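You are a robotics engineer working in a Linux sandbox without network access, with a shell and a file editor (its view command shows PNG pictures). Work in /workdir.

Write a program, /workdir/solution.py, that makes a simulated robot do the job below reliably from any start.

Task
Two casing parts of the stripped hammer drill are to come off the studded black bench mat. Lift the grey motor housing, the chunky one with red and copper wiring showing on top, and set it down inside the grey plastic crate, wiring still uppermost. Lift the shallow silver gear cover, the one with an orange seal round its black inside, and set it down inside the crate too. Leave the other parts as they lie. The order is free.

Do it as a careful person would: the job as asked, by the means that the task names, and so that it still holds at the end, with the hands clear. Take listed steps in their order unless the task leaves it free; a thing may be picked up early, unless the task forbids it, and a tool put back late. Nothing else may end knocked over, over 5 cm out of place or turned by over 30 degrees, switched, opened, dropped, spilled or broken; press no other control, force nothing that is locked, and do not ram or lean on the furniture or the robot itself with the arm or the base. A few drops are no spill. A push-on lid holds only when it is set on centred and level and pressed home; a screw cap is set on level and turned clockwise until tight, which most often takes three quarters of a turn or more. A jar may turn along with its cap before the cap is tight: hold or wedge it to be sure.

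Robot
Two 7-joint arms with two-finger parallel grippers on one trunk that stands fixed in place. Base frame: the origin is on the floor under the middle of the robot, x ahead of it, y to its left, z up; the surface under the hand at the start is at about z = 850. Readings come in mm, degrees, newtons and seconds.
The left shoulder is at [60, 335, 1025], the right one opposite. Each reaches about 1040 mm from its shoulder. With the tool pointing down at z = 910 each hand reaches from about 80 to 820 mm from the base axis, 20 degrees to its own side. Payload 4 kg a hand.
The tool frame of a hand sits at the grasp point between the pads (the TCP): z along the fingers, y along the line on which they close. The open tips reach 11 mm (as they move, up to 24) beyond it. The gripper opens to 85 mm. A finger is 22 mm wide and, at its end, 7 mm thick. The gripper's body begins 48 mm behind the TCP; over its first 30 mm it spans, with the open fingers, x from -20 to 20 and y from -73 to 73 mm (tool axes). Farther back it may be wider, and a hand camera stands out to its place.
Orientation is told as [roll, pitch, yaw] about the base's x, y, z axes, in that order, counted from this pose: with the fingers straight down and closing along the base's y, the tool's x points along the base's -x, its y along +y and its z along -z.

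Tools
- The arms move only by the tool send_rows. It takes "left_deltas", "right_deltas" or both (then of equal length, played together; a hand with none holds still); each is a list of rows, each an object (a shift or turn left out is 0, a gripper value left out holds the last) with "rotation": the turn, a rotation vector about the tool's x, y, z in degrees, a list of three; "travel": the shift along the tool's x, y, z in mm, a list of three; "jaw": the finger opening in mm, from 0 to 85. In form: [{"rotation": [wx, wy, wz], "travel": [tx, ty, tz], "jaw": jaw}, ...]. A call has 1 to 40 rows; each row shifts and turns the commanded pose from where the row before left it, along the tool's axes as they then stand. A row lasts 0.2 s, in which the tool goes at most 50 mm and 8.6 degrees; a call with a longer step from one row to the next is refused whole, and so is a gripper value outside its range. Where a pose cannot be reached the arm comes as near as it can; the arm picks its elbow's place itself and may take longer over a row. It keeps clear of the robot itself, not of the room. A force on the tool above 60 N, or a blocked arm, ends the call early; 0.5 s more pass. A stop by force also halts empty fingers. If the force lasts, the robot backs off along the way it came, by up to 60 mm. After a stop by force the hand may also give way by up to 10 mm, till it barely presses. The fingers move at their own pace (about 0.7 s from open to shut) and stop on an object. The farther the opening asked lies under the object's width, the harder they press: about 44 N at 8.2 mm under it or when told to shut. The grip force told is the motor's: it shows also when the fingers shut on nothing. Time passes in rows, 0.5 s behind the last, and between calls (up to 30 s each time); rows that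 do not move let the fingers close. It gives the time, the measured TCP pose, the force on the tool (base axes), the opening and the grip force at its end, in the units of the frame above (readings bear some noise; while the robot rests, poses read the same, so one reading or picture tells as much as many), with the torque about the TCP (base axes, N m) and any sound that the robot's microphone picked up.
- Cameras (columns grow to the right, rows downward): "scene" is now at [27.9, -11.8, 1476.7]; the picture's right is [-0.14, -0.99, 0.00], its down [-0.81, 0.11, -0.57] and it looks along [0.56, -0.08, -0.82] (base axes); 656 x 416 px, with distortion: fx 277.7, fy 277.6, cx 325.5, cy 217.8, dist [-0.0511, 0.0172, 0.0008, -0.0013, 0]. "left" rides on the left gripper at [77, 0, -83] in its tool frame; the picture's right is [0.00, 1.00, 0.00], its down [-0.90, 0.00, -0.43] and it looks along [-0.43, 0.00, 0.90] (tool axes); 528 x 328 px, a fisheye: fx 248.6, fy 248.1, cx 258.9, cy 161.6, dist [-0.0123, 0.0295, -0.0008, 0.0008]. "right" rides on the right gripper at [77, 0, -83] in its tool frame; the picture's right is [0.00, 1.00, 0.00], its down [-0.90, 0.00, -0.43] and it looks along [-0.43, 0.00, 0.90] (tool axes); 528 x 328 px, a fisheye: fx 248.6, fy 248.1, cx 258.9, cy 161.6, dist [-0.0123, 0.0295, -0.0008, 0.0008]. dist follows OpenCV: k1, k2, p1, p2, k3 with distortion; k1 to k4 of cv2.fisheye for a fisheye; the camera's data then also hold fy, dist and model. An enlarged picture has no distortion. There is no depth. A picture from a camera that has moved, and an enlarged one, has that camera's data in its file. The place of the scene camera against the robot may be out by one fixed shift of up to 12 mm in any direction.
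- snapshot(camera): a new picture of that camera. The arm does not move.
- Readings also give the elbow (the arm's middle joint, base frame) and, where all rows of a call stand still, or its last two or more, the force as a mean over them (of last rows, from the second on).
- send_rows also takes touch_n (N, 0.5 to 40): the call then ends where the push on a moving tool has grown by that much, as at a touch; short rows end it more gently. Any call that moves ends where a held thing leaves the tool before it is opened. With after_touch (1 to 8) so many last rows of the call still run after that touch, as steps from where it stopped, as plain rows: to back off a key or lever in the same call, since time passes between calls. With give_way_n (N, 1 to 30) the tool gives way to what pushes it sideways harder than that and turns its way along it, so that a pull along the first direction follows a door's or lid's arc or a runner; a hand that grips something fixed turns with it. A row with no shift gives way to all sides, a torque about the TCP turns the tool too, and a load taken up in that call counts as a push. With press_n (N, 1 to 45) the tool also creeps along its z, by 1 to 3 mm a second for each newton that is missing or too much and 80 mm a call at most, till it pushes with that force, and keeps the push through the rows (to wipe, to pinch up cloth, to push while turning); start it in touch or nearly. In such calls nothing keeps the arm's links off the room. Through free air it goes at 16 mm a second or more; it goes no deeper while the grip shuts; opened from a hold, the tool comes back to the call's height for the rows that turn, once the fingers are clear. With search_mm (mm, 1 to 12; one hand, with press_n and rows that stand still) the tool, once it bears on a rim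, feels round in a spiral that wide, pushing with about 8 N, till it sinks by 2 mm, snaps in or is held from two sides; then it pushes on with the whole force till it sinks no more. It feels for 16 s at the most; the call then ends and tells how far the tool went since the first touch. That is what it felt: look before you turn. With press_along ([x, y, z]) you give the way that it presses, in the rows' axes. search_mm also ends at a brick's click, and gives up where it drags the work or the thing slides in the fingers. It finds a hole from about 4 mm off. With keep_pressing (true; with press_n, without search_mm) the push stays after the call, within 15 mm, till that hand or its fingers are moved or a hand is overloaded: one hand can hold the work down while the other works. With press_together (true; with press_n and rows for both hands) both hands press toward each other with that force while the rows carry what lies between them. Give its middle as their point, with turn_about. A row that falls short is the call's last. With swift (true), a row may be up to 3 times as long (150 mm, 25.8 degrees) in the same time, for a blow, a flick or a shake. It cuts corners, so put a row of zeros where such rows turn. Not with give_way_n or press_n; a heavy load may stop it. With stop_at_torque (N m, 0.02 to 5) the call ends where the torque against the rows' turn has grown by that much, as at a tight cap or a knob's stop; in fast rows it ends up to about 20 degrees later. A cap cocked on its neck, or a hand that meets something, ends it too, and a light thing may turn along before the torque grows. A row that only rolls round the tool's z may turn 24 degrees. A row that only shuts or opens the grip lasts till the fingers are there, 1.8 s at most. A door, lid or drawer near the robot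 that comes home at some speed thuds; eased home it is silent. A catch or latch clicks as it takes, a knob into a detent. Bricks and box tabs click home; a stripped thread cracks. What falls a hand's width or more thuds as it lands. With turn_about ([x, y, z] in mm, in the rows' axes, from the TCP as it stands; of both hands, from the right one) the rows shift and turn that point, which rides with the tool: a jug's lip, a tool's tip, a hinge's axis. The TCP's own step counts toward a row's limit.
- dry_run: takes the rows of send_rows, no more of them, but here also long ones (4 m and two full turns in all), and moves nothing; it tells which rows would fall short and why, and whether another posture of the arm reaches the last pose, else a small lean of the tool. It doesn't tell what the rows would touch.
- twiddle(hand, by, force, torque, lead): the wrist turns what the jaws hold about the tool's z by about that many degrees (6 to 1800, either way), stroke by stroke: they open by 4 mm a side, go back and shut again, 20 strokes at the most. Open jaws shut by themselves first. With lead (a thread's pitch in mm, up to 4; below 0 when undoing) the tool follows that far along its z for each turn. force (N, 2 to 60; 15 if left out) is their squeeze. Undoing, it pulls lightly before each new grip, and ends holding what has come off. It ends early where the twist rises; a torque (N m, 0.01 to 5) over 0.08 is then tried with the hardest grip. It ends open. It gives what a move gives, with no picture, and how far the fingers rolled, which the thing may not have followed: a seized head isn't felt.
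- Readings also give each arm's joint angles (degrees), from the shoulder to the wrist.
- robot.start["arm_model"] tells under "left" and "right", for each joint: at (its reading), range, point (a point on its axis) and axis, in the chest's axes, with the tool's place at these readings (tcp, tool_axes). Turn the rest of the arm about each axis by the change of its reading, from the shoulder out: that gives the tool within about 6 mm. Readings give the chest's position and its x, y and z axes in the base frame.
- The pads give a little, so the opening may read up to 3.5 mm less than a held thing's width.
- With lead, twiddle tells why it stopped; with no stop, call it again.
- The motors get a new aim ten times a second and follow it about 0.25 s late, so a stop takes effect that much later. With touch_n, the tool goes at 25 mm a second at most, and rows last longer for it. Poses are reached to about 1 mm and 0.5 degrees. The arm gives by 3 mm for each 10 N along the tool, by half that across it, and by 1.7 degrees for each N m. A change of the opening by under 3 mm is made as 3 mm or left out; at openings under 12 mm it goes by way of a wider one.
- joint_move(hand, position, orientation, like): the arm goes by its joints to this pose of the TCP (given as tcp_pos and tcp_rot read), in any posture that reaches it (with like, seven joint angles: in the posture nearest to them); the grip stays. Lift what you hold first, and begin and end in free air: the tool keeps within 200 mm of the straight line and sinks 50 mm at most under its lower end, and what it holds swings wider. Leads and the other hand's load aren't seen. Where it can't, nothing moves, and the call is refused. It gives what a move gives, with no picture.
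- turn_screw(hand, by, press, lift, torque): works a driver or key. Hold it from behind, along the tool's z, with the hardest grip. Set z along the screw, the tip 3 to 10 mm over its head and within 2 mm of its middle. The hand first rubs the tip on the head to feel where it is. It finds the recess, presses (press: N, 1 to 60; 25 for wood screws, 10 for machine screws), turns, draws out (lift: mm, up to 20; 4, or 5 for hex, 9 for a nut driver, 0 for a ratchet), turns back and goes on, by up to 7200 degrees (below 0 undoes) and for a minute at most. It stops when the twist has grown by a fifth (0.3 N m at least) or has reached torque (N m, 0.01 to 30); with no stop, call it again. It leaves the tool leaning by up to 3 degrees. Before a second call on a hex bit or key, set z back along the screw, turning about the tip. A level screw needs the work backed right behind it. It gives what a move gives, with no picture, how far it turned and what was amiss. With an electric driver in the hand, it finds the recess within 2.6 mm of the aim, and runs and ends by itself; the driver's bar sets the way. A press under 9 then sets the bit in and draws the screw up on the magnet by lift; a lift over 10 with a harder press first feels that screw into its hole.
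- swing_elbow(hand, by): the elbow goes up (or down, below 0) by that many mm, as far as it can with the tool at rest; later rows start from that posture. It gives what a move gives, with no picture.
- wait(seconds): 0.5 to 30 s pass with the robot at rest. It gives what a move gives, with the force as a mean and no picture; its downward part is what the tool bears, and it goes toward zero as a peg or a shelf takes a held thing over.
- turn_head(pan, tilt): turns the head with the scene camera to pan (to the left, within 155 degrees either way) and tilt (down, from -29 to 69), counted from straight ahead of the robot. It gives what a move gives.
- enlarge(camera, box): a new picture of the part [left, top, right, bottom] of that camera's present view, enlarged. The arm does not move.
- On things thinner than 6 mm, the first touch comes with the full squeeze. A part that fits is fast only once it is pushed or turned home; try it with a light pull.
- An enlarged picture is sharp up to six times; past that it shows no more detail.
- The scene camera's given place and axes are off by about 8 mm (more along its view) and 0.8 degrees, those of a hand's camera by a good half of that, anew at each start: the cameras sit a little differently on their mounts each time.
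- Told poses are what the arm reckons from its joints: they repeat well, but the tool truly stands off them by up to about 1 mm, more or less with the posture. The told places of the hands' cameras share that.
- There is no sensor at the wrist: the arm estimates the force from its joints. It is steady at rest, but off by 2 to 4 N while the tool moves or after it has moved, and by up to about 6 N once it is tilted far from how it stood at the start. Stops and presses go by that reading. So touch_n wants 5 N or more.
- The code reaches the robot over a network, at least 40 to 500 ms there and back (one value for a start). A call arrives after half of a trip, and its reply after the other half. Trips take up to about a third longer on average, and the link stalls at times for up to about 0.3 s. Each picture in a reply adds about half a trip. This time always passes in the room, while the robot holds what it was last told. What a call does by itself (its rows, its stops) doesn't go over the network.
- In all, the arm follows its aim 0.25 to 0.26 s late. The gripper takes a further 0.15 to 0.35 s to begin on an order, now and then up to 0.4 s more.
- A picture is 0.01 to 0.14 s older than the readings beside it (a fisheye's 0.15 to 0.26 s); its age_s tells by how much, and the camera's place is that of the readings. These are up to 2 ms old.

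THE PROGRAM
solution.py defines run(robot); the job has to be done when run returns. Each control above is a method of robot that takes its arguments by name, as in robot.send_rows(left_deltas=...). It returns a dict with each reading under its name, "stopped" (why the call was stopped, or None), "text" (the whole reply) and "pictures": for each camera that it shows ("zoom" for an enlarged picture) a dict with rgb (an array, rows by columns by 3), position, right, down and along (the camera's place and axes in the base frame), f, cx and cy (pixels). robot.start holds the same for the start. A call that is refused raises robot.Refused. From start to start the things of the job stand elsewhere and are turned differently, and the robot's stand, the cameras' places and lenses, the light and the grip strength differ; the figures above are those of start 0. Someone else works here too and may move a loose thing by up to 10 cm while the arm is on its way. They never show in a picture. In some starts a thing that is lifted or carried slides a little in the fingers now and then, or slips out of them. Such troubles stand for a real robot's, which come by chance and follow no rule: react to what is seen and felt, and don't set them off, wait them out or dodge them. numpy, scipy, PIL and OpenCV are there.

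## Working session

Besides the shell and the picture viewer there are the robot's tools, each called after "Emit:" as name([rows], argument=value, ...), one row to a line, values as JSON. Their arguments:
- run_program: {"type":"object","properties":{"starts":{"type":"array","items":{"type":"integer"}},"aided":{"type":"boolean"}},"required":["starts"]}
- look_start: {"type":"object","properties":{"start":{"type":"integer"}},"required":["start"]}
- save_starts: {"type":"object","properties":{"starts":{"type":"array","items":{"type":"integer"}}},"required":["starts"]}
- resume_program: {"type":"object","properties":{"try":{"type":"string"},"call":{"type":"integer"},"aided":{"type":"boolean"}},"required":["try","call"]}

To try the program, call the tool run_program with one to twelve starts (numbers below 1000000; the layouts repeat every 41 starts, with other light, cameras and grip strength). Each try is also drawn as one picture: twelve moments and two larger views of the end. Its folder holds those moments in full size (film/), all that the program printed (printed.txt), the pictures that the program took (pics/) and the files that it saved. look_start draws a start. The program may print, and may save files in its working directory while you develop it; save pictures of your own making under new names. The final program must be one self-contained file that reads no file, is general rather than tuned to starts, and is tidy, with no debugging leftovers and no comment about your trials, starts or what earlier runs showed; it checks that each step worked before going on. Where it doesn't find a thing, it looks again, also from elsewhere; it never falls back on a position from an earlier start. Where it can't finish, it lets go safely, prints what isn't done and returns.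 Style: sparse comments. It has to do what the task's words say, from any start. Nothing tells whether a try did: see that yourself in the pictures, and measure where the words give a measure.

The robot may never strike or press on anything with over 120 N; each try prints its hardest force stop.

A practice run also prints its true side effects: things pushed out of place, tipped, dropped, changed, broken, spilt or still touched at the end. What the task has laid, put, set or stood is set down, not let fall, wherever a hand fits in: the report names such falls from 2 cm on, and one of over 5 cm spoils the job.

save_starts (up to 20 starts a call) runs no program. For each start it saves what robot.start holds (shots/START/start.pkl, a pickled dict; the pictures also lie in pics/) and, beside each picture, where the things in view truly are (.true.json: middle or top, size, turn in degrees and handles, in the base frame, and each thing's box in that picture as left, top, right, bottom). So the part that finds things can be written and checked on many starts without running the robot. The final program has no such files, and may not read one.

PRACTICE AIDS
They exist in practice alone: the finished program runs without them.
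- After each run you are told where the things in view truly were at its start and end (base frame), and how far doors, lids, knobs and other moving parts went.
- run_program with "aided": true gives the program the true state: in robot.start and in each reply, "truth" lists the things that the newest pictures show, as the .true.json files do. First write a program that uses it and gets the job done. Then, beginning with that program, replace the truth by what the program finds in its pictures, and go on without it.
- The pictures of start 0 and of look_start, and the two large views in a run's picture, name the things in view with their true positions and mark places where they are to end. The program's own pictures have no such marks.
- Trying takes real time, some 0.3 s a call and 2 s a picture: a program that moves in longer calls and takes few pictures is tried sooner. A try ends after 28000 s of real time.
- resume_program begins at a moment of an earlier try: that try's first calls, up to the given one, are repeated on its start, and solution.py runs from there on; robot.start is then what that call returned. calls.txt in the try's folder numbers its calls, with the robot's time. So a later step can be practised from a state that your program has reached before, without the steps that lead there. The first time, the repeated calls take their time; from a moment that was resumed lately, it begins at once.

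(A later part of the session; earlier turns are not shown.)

```bash
cd /workdir; cut -c1-230 runs/025_start0/log.txt
```

```text
1.4 send_rows left [472.7, 561.3, 1200.0] [0.1, 0.0, 0.0] F [-0.8, 1.1, -0.6] w 85.1 0.0 q [-10, 27, 42, 48, -19, 111, -138]  
9.3 joint_move left [285.3, 754.2, 1214.7] [0.2, 15.0, -117.8] F [-2.6, -0.2, -1.0] w 85.1 0.1 q [-60, 13, 4, 62, -1, 90, 1]  
10.4 send_rows right [386.5, -248.8, 1200.2] [0.1, -0.2, 0.0] F [0.1, 1.0, -1.2] w 85.1 0.1 q [-45, 22, -91, 73, 23, 106, 141]  
18.4 joint_move right [285.2, -753.7, 1215.2] [0.2, 14.8, 118.1] F [1.4, -1.2, -0.7] w 85.1 0.0 q [-62, 13, 1, 62, 0, 90, 0]  
19.7 pic 0 scene [('motor', [822.0, 186.0, 894.0], -90.0, 0), ('gear ', [849.0, -136.0, 865.0], -120.0, 0), ('finis', [390.0, -330.0, 935.0], -90.0, 0)]
   saw finis [0.83, 0.83, 0.66, 0.51, 0.66, 0.53] ([383.2, -335.2, 861.5], 89.4) ('err', [-6.8, -5.2, 11.5], 179.4)
30.2 joint_move right [493.8, -213.4, 1224.5] [0.2, 15.1, -165.2] F [1.0, -0.7, -0.2] w 85.1 0.0 q [12, 9, -4, 66, 1, 90, -1]  
32.1 joint_move right [403.0, -335.7, 1220.1] [0.2, 20.2, 179.0] F [0.5, -0.2, 0.7] w 85.1 0.2 q [0, -10, 0, 86, 0, 83, 0]  
32.1 pic 1 right [('motor', [822.0, 186.0, 894.0], -90.0, 0), ('gear ', [849.0, -136.0, 865.0], -120.0, 0), ('finis', [390.0, -330.0, 935.0], -90.0, 0)]
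   saw finis [0.9, 0.9, 0.78, 0.79, 0.8, 0.8] ([385.7, -331.2, 843.5], -90.1) ('err', [-4.3, -1.2, -6.5], -0.1)
41.2 joint_move right [659.3, -169.8, 1120.0] [0.0, 49.9, -165.0] F [1.9, -2.1, 0.0] w 85.1 0.0 q [-35, 31, -76, 98, 71, 39, -56]  
41.2 pic 2 right [('motor', [822.0, 186.0, 894.0], -90.0, 0), ('gear ', [849.0, -136.0, 865.0], -120.0, 0), ('finis', [390.0, -330.0, 935.0], -90.0, 0)]
   saw gear  [0.66, 0.32, 0.31, 0.66, 0.31, 0.22] ([849.4, -137.7, 849.0], -119.8) ('err', [0.4, -1.7, -1.0], 0.2)
   spot_in_crate ([391.0, -414.0, 904.0], -104.0, 0.0, 22.6)
   spot_in_crate ([391.0, -421.0, 905.0], -114.0, 12.0, 28.3)
   choose_pick ('right', 56, 'skew', 35, 'tilt', 38.0, 'sw', 0.0, -22.5)
54.3 joint_move right [823.1, -88.6, 986.3] [0.0, 37.7, 151.3] F [1.2, -0.2, -1.8] w 85.1 0.0 q [29, 61, -1, 28, 34, 72, -63]  
55.8 send_rows right [823.2, -88.4, 987.6] [-0.1, 37.7, 151.2] F [1.1, 0.1, -1.6] w 27.0 0.0 q [29, 61, -1, 28, 34, 72, -63]  
58.4 send_rows right [822.9, -88.7, 986.8] [28.8, 25.8, -157.0] F [0.2, -1.9, -0.8] w 27.0 0.0 q [28, 61, -5, 28, 38, 72, -19]  
58.4 pic 3 right [('motor', [822.0, 186.0, 894.0], -90.0, 0), ('gear ', [849.0, -136.0, 865.0], -120.0, 0), ('finis', [390.0, -330.0, 935.0], -90.0, 0)]
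   saw gear  [0.71] ([850.3, -137.9, 848.0], -119.8) ('err', [1.3, -1.9, -2.0], 0.2)
63.2 send_rows right [822.9, -88.2, 988.2] [-29.1, 25.7, 99.3] F [-0.6, -0.5, 0.6] w 27.0 0.1 q [31, 61, 6, 29, 27, 70, -107]  
63.2 pic 4 right [('motor', [822.0, 186.0, 894.0], -90.0, 0), ('gear ', [849.0, -136.0, 865.0], -120.0, 0), ('finis', [390.0, -330.0, 935.0], -90.0, 0)]
   saw gear  [0.73] ([851.1, -137.1, 846.0], -120.0) ('err', [2.1, -1.1, -4.0], -0.0)
66.3 send_rows right [823.2, -88.5, 986.3] [0.0, 37.5, 151.3] F [1.3, -0.8, -0.2] w 27.0 0.0 q [29, 62, 2, 27, 31, 72, -62]  
66.3 pic 5 right [('motor', [822.0, 186.0, 894.0], -90.0, 0), ('gear ', [849.0, -136.0, 865.0], -120.0, 0), ('finis', [390.0, -330.0, 935.0], -90.0, 0)]
   saw gear  [0.75] ([850.2, -137.8, 847.5], -119.8) ('err', [1.2, -1.8, -2.5], 0.2)
   calibrate {'right': [-0.8, 0.8, -3.1]}
66.3 pic 6 right [('motor', [822.0, 186.0, 894.0], -90.0, 0), ('gear ', [849.0, -136.0, 865.0], -120.0, 0), ('finis', [390.0, -330.0, 935.0], -90.0, 0)]
   saw gear  [0.75] ([849.3, -135.9, 850.3], -119.9) ('err', [0.3, 0.1, 0.3], 0.1)
70.4 send_rows right [869.0, -112.6, 919.9] [0.0, 37.8, 151.2] F [-0.1, -1.9, -1.2] w 27.0 0.0 q [26, 71, 2, 18, 30, 70, -60]  
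70.4 pic 7 right [('motor', [822.0, 186.0, 894.0], -90.0, 0), ('gear ', [849.0, -136.0, 865.0], -120.0, 0), ('finis', [390.0, -330.0, 935.0], -90.0, 0)]
   saw gear  [0.78] ([849.9, -135.9, 850.1], -119.7) ('err', [0.9, 0.1, 0.1], 0.3)
72.4 send_rows right [869.7, -112.6, 914.3] [-0.2, 38.2, 151.0] F [0.0, -1.1, -0.9] w 27.0 0.1 q [26, 71, 2, 20, 30, 68, -61]  
76.3 send_rows right [869.1, -111.7, 892.2] [-0.1, 38.2, 151.1] F [-0.5, -1.1, -0.1] w 27.4 0.1 q [26, 72, 3, 23, 31, 65, -63] stopped in row 16 (right hand): the force on the tool changed by as much as was asked; the 
77.3 send_rows right [869.1, -112.0, 894.0] [0.1, 37.7, 151.7] F [0.4, -1.5, -1.1] w 27.0 0.1 q [26, 71, 2, 22, 30, 66, -62]  
78.8 send_rows right [869.5, -112.0, 897.2] [0.0, 37.9, 151.6] F [0.2, -1.9, 0.9] w 5.3 42.1 q [26, 71, 2, 22, 30, 66, -62]  
80.1 send_rows right [869.4, -112.2, 893.9] [0.0, 37.8, 151.6] F [-0.3, -1.0, -0.5] w 17.9 0.0 q [26, 71, 2, 22, 30, 66, -62]  
82.0 send_rows right [845.6, -123.0, 975.8] [0.0, 37.9, 151.6] F [-0.5, -1.8, -0.9] w 17.9 0.2 q [26, 62, 2, 28, 30, 68, -60]  
82.0 pic 8 right [('motor', [822.0, 186.0, 894.0], -90.0, 0), ('gear ', [864.0, -146.0, 865.0], -88.0, 0), ('finis', [390.0, -330.0, 935.0], -90.0, 0)]
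   saw gear  [0.77] ([863.9, -145.6, 849.4], -88.2) ('err', [-0.1, 0.4, -0.6], -0.2)
   spot_in_crate ([390.0, -416.0, 904.0], -104.0, 0.0, 22.6)
   spot_in_crate ([390.0, -428.0, 905.0], -124.0, 12.0, 30.9)
   choose_pick ('right', 56, 'skew', 35, 'tilt', 32.0, 'sw', 0.0, -8.2)
87.7 joint_move right [823.6, -117.2, 993.3] [0.3, 32.0, -177.2] F [1.6, -1.7, -0.7] w 17.9 0.0 q [19, 50, 0, 47, 11, 52, -21]  
89.0 send_rows right [823.6, -117.2, 993.1] [0.3, 32.0, -177.2] F [1.6, -1.7, -0.8] w 27.0 0.1 q [19, 50, 0, 47, 11, 52, -21]  
89.0 pic 9 right [('motor', [822.0, 186.0, 894.0], -90.0, 0), ('gear ', [864.0, -146.0, 865.0], -88.0, 0), ('finis', [390.0, -330.0, 935.0], -90.0, 0)]
   saw gear  [0.76] ([863.2, -145.1, 850.7], -88.3) ('err', [-0.8, 0.9, 0.7], -0.3)
92.2 send_rows right [867.8, -114.5, 920.4] [-0.3, 32.0, -177.5] F [1.2, -0.9, -1.4] w 27.0 0.1 q [18, 60, 0, 38, 10, 50, -20]  
92.2 pic 10 right [('motor', [822.0, 186.0, 894.0], -90.0, 0), ('gear ', [864.0, -146.0, 865.0], -88.0, 0), ('finis', [390.0, -330.0, 935.0], -90.0, 0)]
   saw gear  [0.78] ([863.5, -144.7, 849.7], -88.2) ('err', [-0.5, 1.3, -0.3], -0.2)
94.0 send_rows right [868.0, -114.0, 914.3] [0.3, 31.9, -176.7] F [1.3, -1.5, 0.2] w 27.0 0.1 q [18, 61, 0, 39, 11, 50, -19]  
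98.0 send_rows right [869.3, -113.6, 893.0] [0.0, 32.2, -177.3] F [1.1, -1.9, 1.5] w 27.0 0.2 q [18, 62, 0, 41, 11, 46, -20] stopped in row 15 (right hand): the force on the tool changed by as much as was asked; the 
98.9 send_rows right [868.4, -114.8, 894.8] [-0.1, 32.2, -177.3] F [1.0, -0.7, -1.3] w 27.0 0.0 q [18, 61, 0, 42, 11, 46, -20]  
100.4 send_rows right [869.1, -114.9, 898.8] [-0.3, 32.1, -177.5] F [1.8, -0.2, 2.1] w 5.3 41.8 q [18, 62, 0, 40, 11, 48, -20]  
101.8 send_rows right [868.3, -114.9, 894.5] [-0.3, 32.0, -177.0] F [1.1, -1.1, -0.7] w 17.9 0.0 q [17, 62, 0, 41, 11, 46, -20]  
103.7 send_rows right [867.8, -114.5, 975.0] [-0.3, 32.0, -177.0] F [2.3, -1.0, 0.4] w 17.9 0.0 q [17, 59, -1, 31, 10, 59, -17]  
103.7 pic 11 right [('motor', [822.0, 186.0, 894.0], -90.0, 0), ('gear ', [879.0, -148.0, 865.0], -63.0, 0), ('finis', [390.0, -330.0, 935.0], -90.0, 0)]
   saw gear  [0.76] ([878.5, -146.1, 851.2], -62.3) ('err', [-0.5, 1.9, 1.2], 0.7)
   spot_in_crate ([390.0, -415.0, 904.0], -104.0, 0.0, 22.6)
   spot_in_crate ([389.0, -429.0, 905.0], -124.0, 25.0, 30.9)
   choose_pick ('right', 56, 'skew', 0, 'tilt', 34.0, 'sw', 0.0, 5.9)
108.0 joint_move right [823.1, -107.3, 991.8] [-0.3, 34.0, 173.6] F [1.3, -1.2, -1.1] w 17.9 0.0 q [22, 51, 1, 47, 18, 53, -35]  
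109.1 send_rows right [823.0, -107.3, 991.5] [-0.2, 33.9, 173.7] F [1.2, -1.6, -1.1] w 22.0 0.0 q [22, 51, 1, 46, 18, 53, -35]  
109.1 pic 12 right [('motor', [822.0, 186.0, 894.0], -90.0, 0), ('gear ', [879.0, -148.0, 865.0], -63.0, 0), ('finis', [390.0, -330.0, 935.0], -90.0, 0)]
   saw gear  [0.74] ([878.3, -146.6, 850.8], -62.5) ('err', [-0.7, 1.4, 0.8], 0.5)
112.3 send_rows right [869.8, -114.0, 921.2] [0.0, 34.1, 173.2] F [-0.1, -1.5, -0.6] w 22.0 0.0 q [21, 61, 1, 38, 17, 51, -34]  
112.3 pic 13 right [('motor', [822.0, 186.0, 894.0], -90.0, 0), ('gear ', [879.0, -148.0, 865.0], -63.0, 0), ('finis', [390.0, -330.0, 935.0], -90.0, 0)]
   saw gear  [0.75] ([878.4, -146.2, 849.9], -62.3) ('err', [-0.6, 1.8, -0.1], 0.7)
114.2 send_rows right [870.3, -112.1, 914.3] [0.0, 34.1, 173.7] F [0.8, -0.7, -0.1] w 22.0 0.1 q [21, 62, 1, 38, 17, 50, -34]  
118.1 send_rows right [869.6, -112.1, 892.9] [0.1, 34.3, 173.8] F [0.8, -0.9, 0.6] w 22.0 0.1 q [21, 62, 2, 41, 18, 47, -35] stopped in row 16 (right hand): the force on the tool changed by as much as was asked; the 
119.0 send_rows right [870.0, -111.9, 892.9] [0.0, 33.7, 173.7] F [0.5, -0.7, 2.9] w 22.0 0.0 q [21, 63, 2, 39, 17, 48, -35]  
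120.4 send_rows right [871.2, -114.4, 893.3] [0.6, 33.9, 174.3] F [1.7, -2.4, 3.7] w 6.1 42.6 q [21, 63, 2, 39, 18, 48, -34]  
120.4 pic 14 right [('motor', [822.0, 186.0, 894.0], -90.0, 0), ('gear ', [879.0, -148.0, 866.0], -63.0, 0), ('finis', [390.0, -330.0, 935.0], -90.0, 0)]
   saw gear  [0.77] ([879.3, -145.9, 849.8], -63.3) ('err', [0.3, 2.1, -0.2], -0.3)
123.1 send_rows right [870.4, -113.3, 934.5] [-0.2, 33.3, 173.8] F [1.8, -0.7, -4.1] w 5.3 41.8 q [20, 61, 1, 35, 16, 54, -32]  
124.3 pic 15 right [('motor', [822.0, 186.0, 894.0], -90.0, 0), ('gear ', [879.0, -145.0, 902.0], -63.0, 8), ('finis', [390.0, -330.0, 935.0], -90.0, 0)]
   held 0.74 [878.8, -141.4, 886.5] tilt 6.9
   check_hold 4.2
127.7 send_rows right [863.0, -115.8, 1016.3] [0.2, 33.5, 174.1] F [1.8, -0.7, -2.2] w 5.3 42.0 q [20, 59, 0, 24, 15, 67, -28]  
127.7 pic 16 right [('motor', [822.0, 186.0, 894.0], -90.0, 0), ('gear ', [871.0, -148.0, 985.0], -63.0, 7), ('finis', [390.0, -330.0, 935.0], -90.0, 0)]
   held 0.67 [871.2, -144.2, 969.7] tilt 7.1
   check_hold 3.0
   spot_in_crate ([387.0, -428.0, 905.0], -124.0, 25.0, 30.8)
133.3 joint_move right [645.7, -339.3, 1103.4] [-0.4, 33.8, 115.3] F [-0.6, 0.0, -4.0] w 5.3 42.2 q [16, 31, 1, 63, 33, 80, -84]  
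136.6 joint_move right [396.3, -427.3, 1109.4] [0.6, 33.8, 59.8] F [-1.3, -0.5, -1.1] w 0.0 35.3 q [44, 22, 55, 86, 14, 94, -110] stopped (right hand): the held thing left the tool; the commanded pose is now the measured ['heard: 
137.9 send_rows right [396.4, -427.3, 1109.4] [0.6, 33.8, 59.8] F [-1.3, -0.7, -1.1] w 22.0 0.0 q [44, 22, 55, 86, 14, 94, -110]  
137.9 pic 17 right [('motor', [822.0, 186.0, 894.0], -90.0, 0), ('gear ', [370.0, -427.0, 877.0], -174.0, 0), ('finis', [390.0, -330.0, 935.0], -90.0, 0)]
```

```bash
cd /workdir; cut -c1-200 runs/025_start3/log.txt | grep -v ' pic '
```

```text
1.2 send_rows left [479.1, 551.3, 1199.8] [0.1, -0.1, 0.0] F [-1.7, 0.9, -2.0] w 85.2 0.1 q [-10, 26, 37, 47, -16, 110, -141]  
9.2 joint_move left [285.6, 754.4, 1214.9] [0.1, 14.9, -118.0] F [-0.9, -0.8, -0.8] w 85.2 0.0 q [-62, 13, 1, 62, 0, 90, 0]  
10.4 send_rows right [450.0, -421.8, 1199.9] [-0.2, -0.1, 0.0] F [-0.2, 2.4, 0.6] w 85.2 0.1 q [29, 19, 66, 65, -18, 106, -149]  
18.8 joint_move right [285.2, -754.0, 1214.5] [0.1, 15.0, 117.8] F [0.6, 2.3, -0.8] w 85.2 0.2 q [-61, 13, 2, 62, 0, 90, 0]  
   saw finis [0.62, 0.62, 0.82, 0.81, 0.71, 0.72] ([326.5, -339.6, 858.9], 89.8) ('err', [-13.5, -9.6, 8.9], 179.8)
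30.7 joint_move right [495.0, -213.1, 1224.9] [-0.2, 15.1, -165.0] F [-1.3, 0.9, -0.9] w 85.2 0.1 q [13, 9, -2, 65, 0, 90, 0]  
32.8 joint_move right [345.8, -340.4, 1220.1] [0.1, 19.9, 177.9] F [0.0, 2.4, 0.9] w 85.2 0.1 q [-2, -17, 0, 91, 0, 86, 0]  
   saw finis [0.91, 0.91, 0.79, 0.79, 0.79, 0.79] ([344.4, -331.3, 851.8], 89.8) ('err', [4.4, -1.3, 1.8], 179.8)
42.0 joint_move right [659.4, -170.0, 1119.7] [0.3, 49.9, -164.8] F [-0.9, 2.1, -0.7] w 85.2 0.0 q [-35, 31, -76, 98, 71, 39, -56]  
   saw gear  [0.69, 0.32, 0.32, 0.69, 0.31, 0.69] ([790.6, -148.8, 860.3], 29.0) ('err', [0.6, -1.8, 10.3], -0.0)
   spot_in_crate ([323.0, -412.0, 905.0], -104.0, 12.0, 26.9)
   spot_in_crate ([348.0, -425.0, 905.0], -114.0, 0.0, 28.3)
   choose_pick ('right', 56, 'skew', 0, 'tilt', 24.0, 'sw', 0.0, 10.4)
58.3 joint_move right [753.9, -190.8, 999.2] [-0.2, 23.9, -95.3] F [-2.6, -0.1, -0.8] w 85.2 0.0 q [0, 64, -5, 13, -19, 99, 78]  
60.0 send_rows right [753.9, -190.9, 999.0] [-0.2, 23.9, -95.3] F [-2.8, 0.0, -0.8] w 22.5 0.1 q [0, 64, -5, 13, -19, 99, 78]  
62.5 send_rows right [754.4, -190.3, 998.5] [17.3, 16.8, -47.5] F [-3.4, 1.3, -0.8] w 22.5 0.1 q [0, 64, -8, 12, -16, 100, 123]  
   saw gear  [0.69] ([787.1, -144.7, 855.1], 28.9) ('err', [-2.9, 2.3, 5.1], -0.1)
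67.5 send_rows right [754.1, -190.6, 999.2] [-17.8, 16.6, -143.1] F [-1.1, 1.3, 0.3] w 22.5 0.1 q [1, 64, 3, 13, -27, 100, 34]  
   saw gear  [0.72] ([795.3, -146.2, 852.9], 28.8) ('err', [5.3, 0.8, 2.9], -0.2)
71.0 send_rows right [753.8, -190.6, 997.7] [-0.1, 23.6, -95.0] F [-1.2, 0.6, -1.5] w 22.5 0.0 q [1, 64, -1, 13, -23, 100, 79]  
   saw gear  [0.72] ([791.6, -144.1, 854.9], 28.7) ('err', [1.6, 2.9, 4.9], -0.3)
   calibrate {'right': [-1.1, 4.2, 4.9]}
   saw gear  [0.72] ([790.1, -148.1, 849.8], 28.8) ('err', [0.1, -1.1, -0.2], -0.2)
75.5 send_rows right [757.0, -155.2, 922.4] [-0.1, 24.2, -95.0] F [-2.5, 0.1, -0.6] w 22.5 0.1 q [4, 63, -1, 30, -23, 84, 82]  
   saw gear  [0.74] ([790.7, -148.4, 849.2], 28.8) ('err', [0.7, -1.4, -0.8], -0.2)
77.5 send_rows right [758.1, -157.1, 914.6] [0.0, 24.2, -95.5] F [-2.9, 0.7, -0.4] w 22.5 0.0 q [4, 63, -1, 31, -23, 83, 83]  
81.3 send_rows right [757.7, -154.4, 892.6] [0.2, 24.0, -95.0] F [-1.8, 1.5, 0.8] w 22.5 0.0 q [4, 63, -2, 34, -23, 79, 84] stopped in row 15 (right hand): the force on the tool changed by as much as 
82.2 send_rows right [757.6, -154.6, 892.5] [0.4, 24.2, -94.8] F [-2.3, 3.4, 3.8] w 22.5 0.0 q [4, 63, -2, 34, -23, 79, 84]  
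83.8 send_rows right [757.8, -156.5, 893.1] [0.3, 23.8, -94.5] F [-2.4, 0.7, 4.7] w 6.0 32.7 q [4, 63, -2, 33, -22, 80, 84]  
   saw gear  [0.75] ([791.5, -148.1, 848.6], 27.3) ('err', [0.5, -1.1, -1.4], -0.7)
86.6 send_rows right [757.0, -156.8, 935.1] [-0.3, 23.7, -95.1] F [-1.5, 1.3, -3.2] w 5.2 31.9 q [4, 63, -2, 26, -22, 87, 81]  
   held 0.75 [786.8, -147.9, 887.1] tilt 9.1
   check_hold 4.2
91.2 send_rows right [731.4, -158.9, 1018.8] [-0.3, 23.6, -95.1] F [-1.1, 0.6, -3.0] w 5.2 32.4 q [4, 57, -2, 24, -22, 95, 78]  
   held 0.75 [761.1, -150.0, 971.0] tilt 9.1
   check_hold 4.4
   spot_in_crate ([348.0, -429.0, 905.0], -123.0, 0.0, 28.7)
97.5 joint_move right [622.8, -299.5, 1089.6] [0.0, 23.5, -163.7] F [-1.0, 1.2, -4.3] w 5.2 32.1 q [0, 18, 1, 81, -8, 58, 20]  
102.7 joint_move right [490.2, -390.0, 1121.7] [-0.2, 23.9, 126.8] F [1.0, 2.6, -4.4] w 5.2 32.0 q [11, 6, 6, 91, 21, 71, -64]  
106.6 joint_move right [348.0, -429.4, 1113.1] [0.3, 23.9, 57.9] F [1.0, 0.1, -3.1] w 5.2 31.7 q [1, 6, 1, 92, 20, 95, -124]  
   held 0.43 [318.4, -424.3, 1055.7] tilt 8.9
   check_hold 4.4
   rest 0.75 [326.6, -340.0, 858.9] 89.9
   crate_has_moved False
114.2 send_rows right [347.9, -428.4, 1024.9] [0.5, 24.0, 58.0] F [-0.5, 1.6, -0.2] w 0.0 24.1 q [2, 10, 1, 105, 20, 80, -129] stopped in row 23 (right hand): the held thing left the tool; the command
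115.7 send_rows right [347.6, -428.5, 1025.1] [0.5, 24.0, 58.0] F [-0.5, 1.9, -0.3] w 22.0 0.0 q [2, 10, 1, 105, 20, 80, -129]  
117.1 send_rows right [347.8, -428.6, 1070.0] [0.4, 23.9, 58.0] F [0.7, 0.6, -1.3] w 22.0 0.2 q [2, 7, 1, 99, 20, 88, -126]  
   saw gear  [0.68] ([325.9, -427.5, 863.0], 178.5) ('err', [0.9, -2.5, 1.0], -0.5)
125.4 joint_move right [494.9, -213.3, 1224.3] [-0.2, 14.8, -165.0] F [0.3, 1.2, -2.2] w 22.0 0.1 q [12, 9, -3, 65, 0, 91, 0]  
129.7 joint_move right [285.1, -753.9, 1215.1] [-0.1, 14.8, 118.1] F [1.0, 2.7, -1.0] w 22.0 0.0 q [-61, 13, 1, 62, -1, 90, 1]  
133.9 joint_move left [494.7, 213.6, 1225.2] [-0.1, 14.9, 165.2] F [-1.3, 1.0, -1.8] w 85.2 0.0 q [12, 9, -4, 65, 1, 91, -1]  
138.5 joint_move left [658.7, 169.8, 1119.9] [-0.1, 49.8, 164.9] F [-0.5, 1.0, 0.9] w 85.2 0.1 q [-35, 31, -76, 98, 71, 39, -55]  
   saw motor [0.6, 0.26, 0.22, 0.23, 0.22, 0.26] ([768.2, 188.6, 851.6], -90.7) ('err', [-3.8, 2.6, 1.6], -0.7)
   spot_in_crate ([384.0, -262.0, 956.0], -36.0, 25.0, 33.8)
   choose_pick ('left', 84.0, 'skew', 0, 'tilt', 26.0, 'sw', -50.0, 9.7)
150.3 joint_move left [707.3, 182.0, 1080.7] [-0.3, 37.8, 168.8] F [-0.1, 0.4, -0.9] w 85.2 0.0 q [13, 24, 0, 81, 3, 37, -4]  
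154.0 joint_move left [740.8, 197.4, 1046.9] [-0.1, 25.8, 173.2] F [-1.6, 1.5, 1.2] w 85.2 0.1 q [39, 45, 64, 63, -49, 68, 22]  
155.4 send_rows left [740.8, 197.7, 1046.8] [-0.1, 25.8, 173.3] F [-1.6, 1.6, 1.2] w 60.5 0.1 q [39, 45, 64, 63, -49, 68, 22]  
157.8 send_rows left [740.2, 198.0, 1047.2] [18.8, 18.1, -138.7] F [0.0, -0.6, -0.7] w 60.5 0.0 q [41, 48, 70, 63, -55, 71, -21]  
   saw motor [0.63] ([767.1, 185.2, 851.4], -90.7) ('err', [-4.9, -0.8, 1.4], -0.7)
162.5 send_rows left [740.5, 197.5, 1047.3] [-19.0, 18.1, 125.4] F [-2.0, 1.2, 0.6] w 60.5 0.1 q [37, 42, 55, 63, -42, 65, 63]  
   saw motor [0.63] ([769.0, 188.4, 852.5], -90.9) ('err', [-3.0, 2.4, 2.5], -0.9)
165.6 send_rows left [740.8, 197.1, 1046.5] [0.0, 25.7, 173.3] F [-1.1, 1.4, 0.6] w 60.5 0.0 q [39, 46, 64, 63, -49, 68, 22]  
   saw motor [0.64] ([767.7, 187.5, 851.9], -90.6) ('err', [-4.3, 1.5, 1.9], -0.6)
   calibrate {'right': [-1.1, 4.2, 4.9], 'left': [1.4, -3.4, 1.8]}
   saw motor [0.64] ([771.0, 185.4, 850.2], -90.6) ('err', [-1.0, -0.6, 0.2], -0.6)
169.5 send_rows left [780.8, 191.4, 970.6] [0.1, 26.0, 173.3] F [-2.1, 0.8, 1.3] w 60.5 0.1 q [36, 53, 59, 61, -53, 62, 23]  
   saw motor [0.61] ([770.7, 185.6, 850.5], -90.9) ('err', [-1.3, -0.4, 0.5], -0.9)
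171.2 send_rows left [779.5, 189.9, 964.3] [-0.4, 26.1, 173.0] F [0.2, 0.3, 1.0] w 60.5 0.1 q [37, 54, 60, 62, -54, 61, 24]  
174.8 send_rows left [780.4, 189.7, 943.8] [0.1, 26.1, 173.3] F [0.1, 1.9, 1.5] w 60.5 0.1 q [36, 54, 59, 64, -55, 59, 25] stopped in row 14 (left hand): the force on the tool changed by as much as wa
175.8 send_rows left [779.9, 189.7, 943.7] [0.0, 25.9, 172.8] F [1.2, 2.2, 2.7] w 60.5 0.2 q [36, 54, 59, 64, -55, 59, 25]  
177.5 send_rows left [779.9, 189.6, 945.2] [0.1, 25.9, 172.7] F [-1.4, 2.8, 4.0] w 52.8 32.9 q [36, 54, 58, 64, -55, 59, 25]  
   saw motor [0.62] ([770.7, 185.6, 850.4], -90.7) ('err', [-1.3, -0.4, 0.4], -0.7)
181.0 send_rows left [779.8, 190.6, 986.8] [-0.2, 25.8, 172.6] F [0.0, -0.1, -13.3] w 52.8 32.6 q [35, 52, 59, 60, -52, 64, 22]  
   held 0.57 [782.6, 185.9, 890.4] tilt 9.2
   check_hold 1.1
185.7 send_rows left [779.5, 190.3, 1067.6] [-0.2, 25.8, 172.6] F [-0.8, 1.5, -11.9] w 52.8 32.2 q [32, 50, 63, 47, -51, 76, 16]  
   held 0.56 [783.1, 186.1, 971.7] tilt 9.7
   check_hold 0.7
   spot_in_crate ([337.0, -271.0, 957.0], -107.0, 12.0, 31.6)
   spot_on_mat ([326.0, 32.0, 945.0], -87.0, 0.0, 38.5)
191.7 joint_move left [325.0, 31.3, 1069.6] [0.0, 26.0, 93.3] F [-0.2, 0.2, -10.5] w 52.8 32.2 q [34, 1, 2, 107, -25, 59, 65]  
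   held 0.55 [321.3, 28.1, 973.3] tilt 10.2
   check_hold 1.1
199.8 send_rows left [326.1, 33.8, 963.8] [-0.5, 26.3, 93.3] F [-1.2, 4.0, 9.6] w 0.0 24.1 q [32, 8, 0, 122, -34, 39, 80] stopped in row 30 (left hand): the held thing left the tool; the commanded pos
202.5 send_rows left [326.3, 33.6, 962.6] [-0.1, 26.3, 93.5] F [0.1, -0.5, -1.4] w 60.0 0.0 q [32, 8, 0, 121, -35, 40, 80]  
203.8 send_rows left [326.7, 33.1, 998.9] [-0.2, 26.3, 93.4] F [-2.4, 1.5, -1.9] w 60.0 0.0 q [32, 5, 1, 117, -30, 46, 74]  
   saw motor [0.62] ([318.6, 27.8, 848.9], -169.4) ('err', [-1.4, 1.8, -1.1], -0.4)
   spot_in_crate ([324.0, -249.0, 955.0], -66.0, 25.0, 17.9)
   spot_in_crate ([366.0, -259.0, 955.0], -16.0, 0.0, 35.1)
   choose_pick ('right', 84.0, 'skew', 0, 'tilt', 10.0, 'sw', 0.0, 22.0)
210.7 joint_move left [495.0, 213.6, 1224.8] [0.2, 15.1, 164.8] F [-0.5, 0.9, -1.0] w 60.0 0.0 q [15, 9, 0, 66, 0, 90, 0]  
215.1 joint_move left [285.2, 754.1, 1214.2] [0.1, 15.2, -118.1] F [-0.9, 0.5, -0.3] w 60.0 0.1 q [-60, 13, 3, 63, -1, 89, 1]  
219.3 joint_move right [494.7, -213.0, 1224.5] [0.0, 15.1, -164.8] F [-1.1, 1.6, 0.3] w 22.0 0.1 q [12, 9, -3, 66, 1, 90, 0]  
227.5 joint_move right [324.0, 31.5, 1053.2] [-0.2, 10.2, 94.8] F [-0.6, 1.4, -0.1] w 22.0 0.0 q [59, 25, 1, 74, 6, 89, -143]  
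228.8 send_rows right [324.0, 32.6, 1053.1] [-0.2, 10.2, 94.8] F [-1.0, 1.0, -1.0] w 60.0 0.0 q [59, 25, 1, 73, 6, 89, -143]  
   saw motor [0.63] ([318.8, 25.4, 848.9], -169.3) ('err', [-1.2, -0.6, -1.1], -0.3)
232.0 send_rows right [325.6, 14.5, 968.8] [0.2, 10.0, 94.5] F [-2.0, 2.0, -1.2] w 60.0 0.1 q [58, 27, 2, 87, 6, 74, -143]  
   saw motor [0.57] ([318.6, 26.0, 848.7], -169.3) ('err', [-1.4, -0.0, -1.3], -0.3)
233.9 send_rows right [324.6, 16.0, 963.2] [0.2, 10.0, 94.6] F [-1.9, 1.7, -0.5] w 60.0 0.0 q [58, 27, 2, 88, 6, 73, -144]  
237.3 send_rows right [324.6, 15.6, 942.4] [0.1, 10.0, 94.5] F [-2.2, -0.2, 0.3] w 60.0 0.0 q [58, 28, 2, 90, 6, 70, -144] stopped in row 13 (right hand): the force on the tool changed by as much as w
238.3 send_rows right [325.3, 15.6, 942.1] [-0.3, 10.0, 95.0] F [-1.4, -0.1, 2.5] w 60.5 1.2 q [58, 28, 2, 90, 6, 70, -144]  
240.3 send_rows right [325.8, 15.8, 943.6] [-0.4, 9.7, 95.0] F [-1.2, -0.4, 4.7] w 52.8 33.8 q [58, 28, 2, 90, 6, 69, -144]  
   saw motor [0.57] ([318.5, 25.7, 849.4], -169.1) ('err', [-1.5, -0.3, -0.6], -0.1)
243.1 send_rows right [326.3, 15.4, 985.8] [-0.5, 9.9, 95.0] F [0.7, 2.1, -10.8] w 52.8 33.3 q [58, 26, 2, 86, 6, 76, -143]  
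   held 0.54 [318.2, 16.8, 890.9] tilt 6.3
   check_hold 0.8
247.2 send_rows right [326.2, 15.6, 1096.2] [-0.5, 9.6, 95.0] F [-0.8, 1.8, -0.8] w 38.5 2.1 q [58, 22, 2, 70, 6, 95, -141] stopped in row 6 (right hand): the held thing left the tool; the commanded p
255.5 send_rows right [326.4, 17.1, 962.6] [-0.5, 9.5, 95.0] F [-1.2, 1.2, 0.5] w 0.0 24.7 q [58, 27, 2, 88, 6, 72, -143] stopped in row 38 (right hand): the force on the tool changed by as much as wa
257.3 send_rows right [326.9, 17.1, 962.3] [-0.5, 9.5, 95.0] F [-0.7, 1.3, -1.8] w 60.5 0.0 q [58, 27, 2, 88, 6, 72, -143]  
258.6 send_rows right [327.0, 17.3, 1003.2] [-0.6, 9.4, 95.0] F [0.5, 2.3, -1.7] w 60.5 0.0 q [58, 25, 3, 84, 5, 79, -142]  
   saw motor [0.59] ([320.0, 15.2, 848.1], -168.8) ('err', [-2.0, -0.8, -1.9], 0.2)
   spot_in_crate ([324.0, -249.0, 955.0], -66.0, 25.0, 17.9)
   spot_in_crate ([366.0, -259.0, 955.0], -16.0, 0.0, 35.1)
   choose_pick ('right', 84.0, 'skew', 0, 'tilt', 10.0, 'sw', 0.0, 22.0)
262.1 joint_move right [325.8, 19.7, 1053.1] [0.0, 10.0, 95.1] F [-0.7, 1.0, -1.6] w 60.5 0.1 q [57, 24, 0, 76, 6, 88, -142]  
263.0 send_rows right [325.7, 19.7, 1052.6] [0.1, 10.0, 95.1] F [-0.6, 0.9, -1.5] w 60.5 0.0 q [57, 24, 1, 76, 6, 88, -142]  
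   saw motor [0.62] ([320.4, 15.3, 848.9], -169.0) ('err', [-1.6, -0.7, -1.1], -0.0)
266.4 send_rows right [327.3, 4.6, 969.3] [0.1, 10.1, 95.1] F [0.9, 2.0, -0.1] w 60.5 0.1 q [56, 26, 1, 89, 6, 74, -143]  
   saw motor [0.57] ([320.0, 15.6, 848.8], -168.9) ('err', [-2.0, -0.4, -1.2], 0.1)
268.2 send_rows right [325.8, 5.4, 963.6] [0.1, 10.1, 95.1] F [0.6, 0.7, 1.0] w 60.5 0.1 q [57, 26, 1, 89, 6, 73, -143]  
271.8 send_rows right [326.5, 5.0, 942.1] [-0.1, 9.9, 95.1] F [1.0, 1.2, 1.0] w 60.5 0.6 q [57, 27, 1, 92, 6, 69, -143] stopped in row 14 (right hand): the force on the tool changed by as much as was 
272.8 send_rows right [326.7, 5.1, 941.9] [-0.1, 9.9, 95.1] F [0.5, -1.0, 4.0] w 60.8 0.9 q [57, 27, 1, 92, 6, 69, -143]  
274.8 send_rows right [326.6, 6.0, 943.6] [-0.6, 9.7, 94.9] F [-0.3, 1.0, 4.2] w 52.8 33.0 q [57, 27, 1, 92, 6, 68, -144]  
   saw motor [0.57] ([319.7, 16.6, 849.4], -169.2) ('err', [-1.3, -0.4, -0.6], -0.2)
277.7 send_rows right [326.9, 5.2, 985.6] [-0.5, 10.0, 95.0] F [-0.8, 1.3, -13.1] w 52.8 32.8 q [57, 25, 1, 87, 6, 76, -143]  
   held 0.53 [319.9, 6.4, 891.0] tilt 6.8
   check_hold 0.6
282.6 send_rows right [327.7, 4.9, 1141.9] [-0.1, 10.0, 95.0] F [0.1, 2.0, -13.4] w 52.8 32.6 q [57, 22, 2, 63, 6, 103, -139]  
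   held 0.52 [320.0, 5.7, 1048.1] tilt 7.6
   check_hold 0.2
   spot_in_crate ([366.0, -257.0, 956.0], -3.0, 0.0, 34.9)
291.1 joint_move right [366.2, -257.1, 1156.9] [-0.8, 9.6, 173.7] F [-1.9, 1.0, -9.9] w 52.5 30.3 q [20, -7, 3, 93, 3, 84, -23]  
   held 0.53 [367.9, -262.8, 1056.7] tilt 10.7
   check_hold 6.6
   rest 0.55 [326.5, -338.5, 858.9] 89.7
   rest 0.55 [326.5, -338.5, 858.9] 89.7
   rest 0.55 [326.3, -338.6, 858.9] -90.3
   rest 0.38 [373.7, -339.0, 858.9] 89.2
   rest 0.38 [374.4, -338.9, 858.9] -90.4
   rest 0.43 [327.3, -213.4, 858.9] 89.3
   rest 0.41 [326.6, -383.0, 858.9] 90.1
   crate_has_moved False
305.9 send_rows right [364.9, -254.7, 998.6] [-0.6, 9.7, 173.9] F [-0.1, 2.1, -12.5] w 52.5 31.4 q [19, -2, 2, 119, 4, 54, -25]  
309.3 send_rows right [365.8, -254.2, 961.5] [0.2, 9.8, 174.1] F [-0.5, 1.9, -10.1] w 52.0 30.4 q [19, 1, 2, 124, 6, 47, -27] stopped in row 13 (right hand): the force on the tool changed by as much a
310.6 send_rows right [366.0, -254.5, 961.7] [-0.8, 9.8, 173.9] F [-0.7, 1.8, -1.2] w 60.0 0.1 q [19, 1, 2, 124, 4, 46, -25]  
312.7 send_rows right [365.7, -254.4, 1070.2] [-0.8, 9.9, 173.9] F [-1.8, 2.5, -0.1] w 60.0 0.1 q [19, -6, 2, 108, 4, 68, -24]  
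   saw motor [0.61] ([352.9, -260.5, 860.9], -92.6) ('err', [-1.1, -3.5, -1.1], -0.6)
315.7 joint_move right [363.8, -331.8, 1220.1] [-0.2, 20.1, 179.5] F [-1.1, 3.9, -0.7] w 60.0 0.0 q [0, -15, 0, 90, 0, 84, 0]  
   saw gear  [0.65] ([326.3, -426.2, 864.3], 178.3) ('err', [1.3, -1.2, 2.3], -0.7)
   saw motor [0.63] ([353.7, -260.2, 861.6], -92.8) ('err', [-0.3, -3.2, -0.4], -0.8)
319.4 joint_move right [494.8, -213.0, 1225.1] [-0.2, 15.0, -165.2] F [-1.2, 0.8, -1.4] w 60.0 0.0 q [14, 9, -1, 65, 0, 90, 0]  
323.7 joint_move right [284.8, -754.3, 1214.8] [-0.1, 15.0, 117.9] F [-0.1, 1.3, -2.3] w 60.0 0.1 q [-62, 13, 1, 62, 0, 90, 0]  
```

```bash
cd /workdir; ls runs/025_start3 runs/025_start3/film; grep -n -i "heard\|left the tool" runs/025_start3/log.txt runs/025_start0/log.txt | cut -c1-30,150-500; sed -n 1,10p runs/025_start3/calls.txt | cut -c1-200
```

```text
runs/025_start3:
calls.txt
film
film.png
log.txt
pics
pics.pkl
printed.txt
solution.py

runs/025_start3/film:
00_0s.png
01_20s.png
02_58s.png
03_75s.png
04_98s.png
05_116s.png
06_150s.png
07_181s.png
08_215s.png
09_240s.png
10_291s.png
11_324s.png
runs/025_start3/log.txt:58:114129] stopped in row 23 (right hand): the held thing left the tool; the commanded pose is now th ['heard: thud']
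runs/025_start3/log.txt:109:19 stopped in row 30 (left hand): the held thing left the tool; the commanded pose is now the 
runs/025_start3/log.txt:137:241] stopped in row 6 (right hand): the held thing left the tool; the commanded pose is now the 
runs/025_start0/log.txt:86:136, -110] stopped (right hand): the held thing left the tool; the commanded pose is now the measured ['heard: thud']
1 1.2 s send_rows
2 9.2 s joint_move
3 10.4 s send_rows
4 18.8 s joint_move
5 20.1 s turn_head
6 20.4 s snapshot
7 30.7 s joint_move
8 32.8 s joint_move
9 33.0 s snapshot
10 42.0 s joint_move
```

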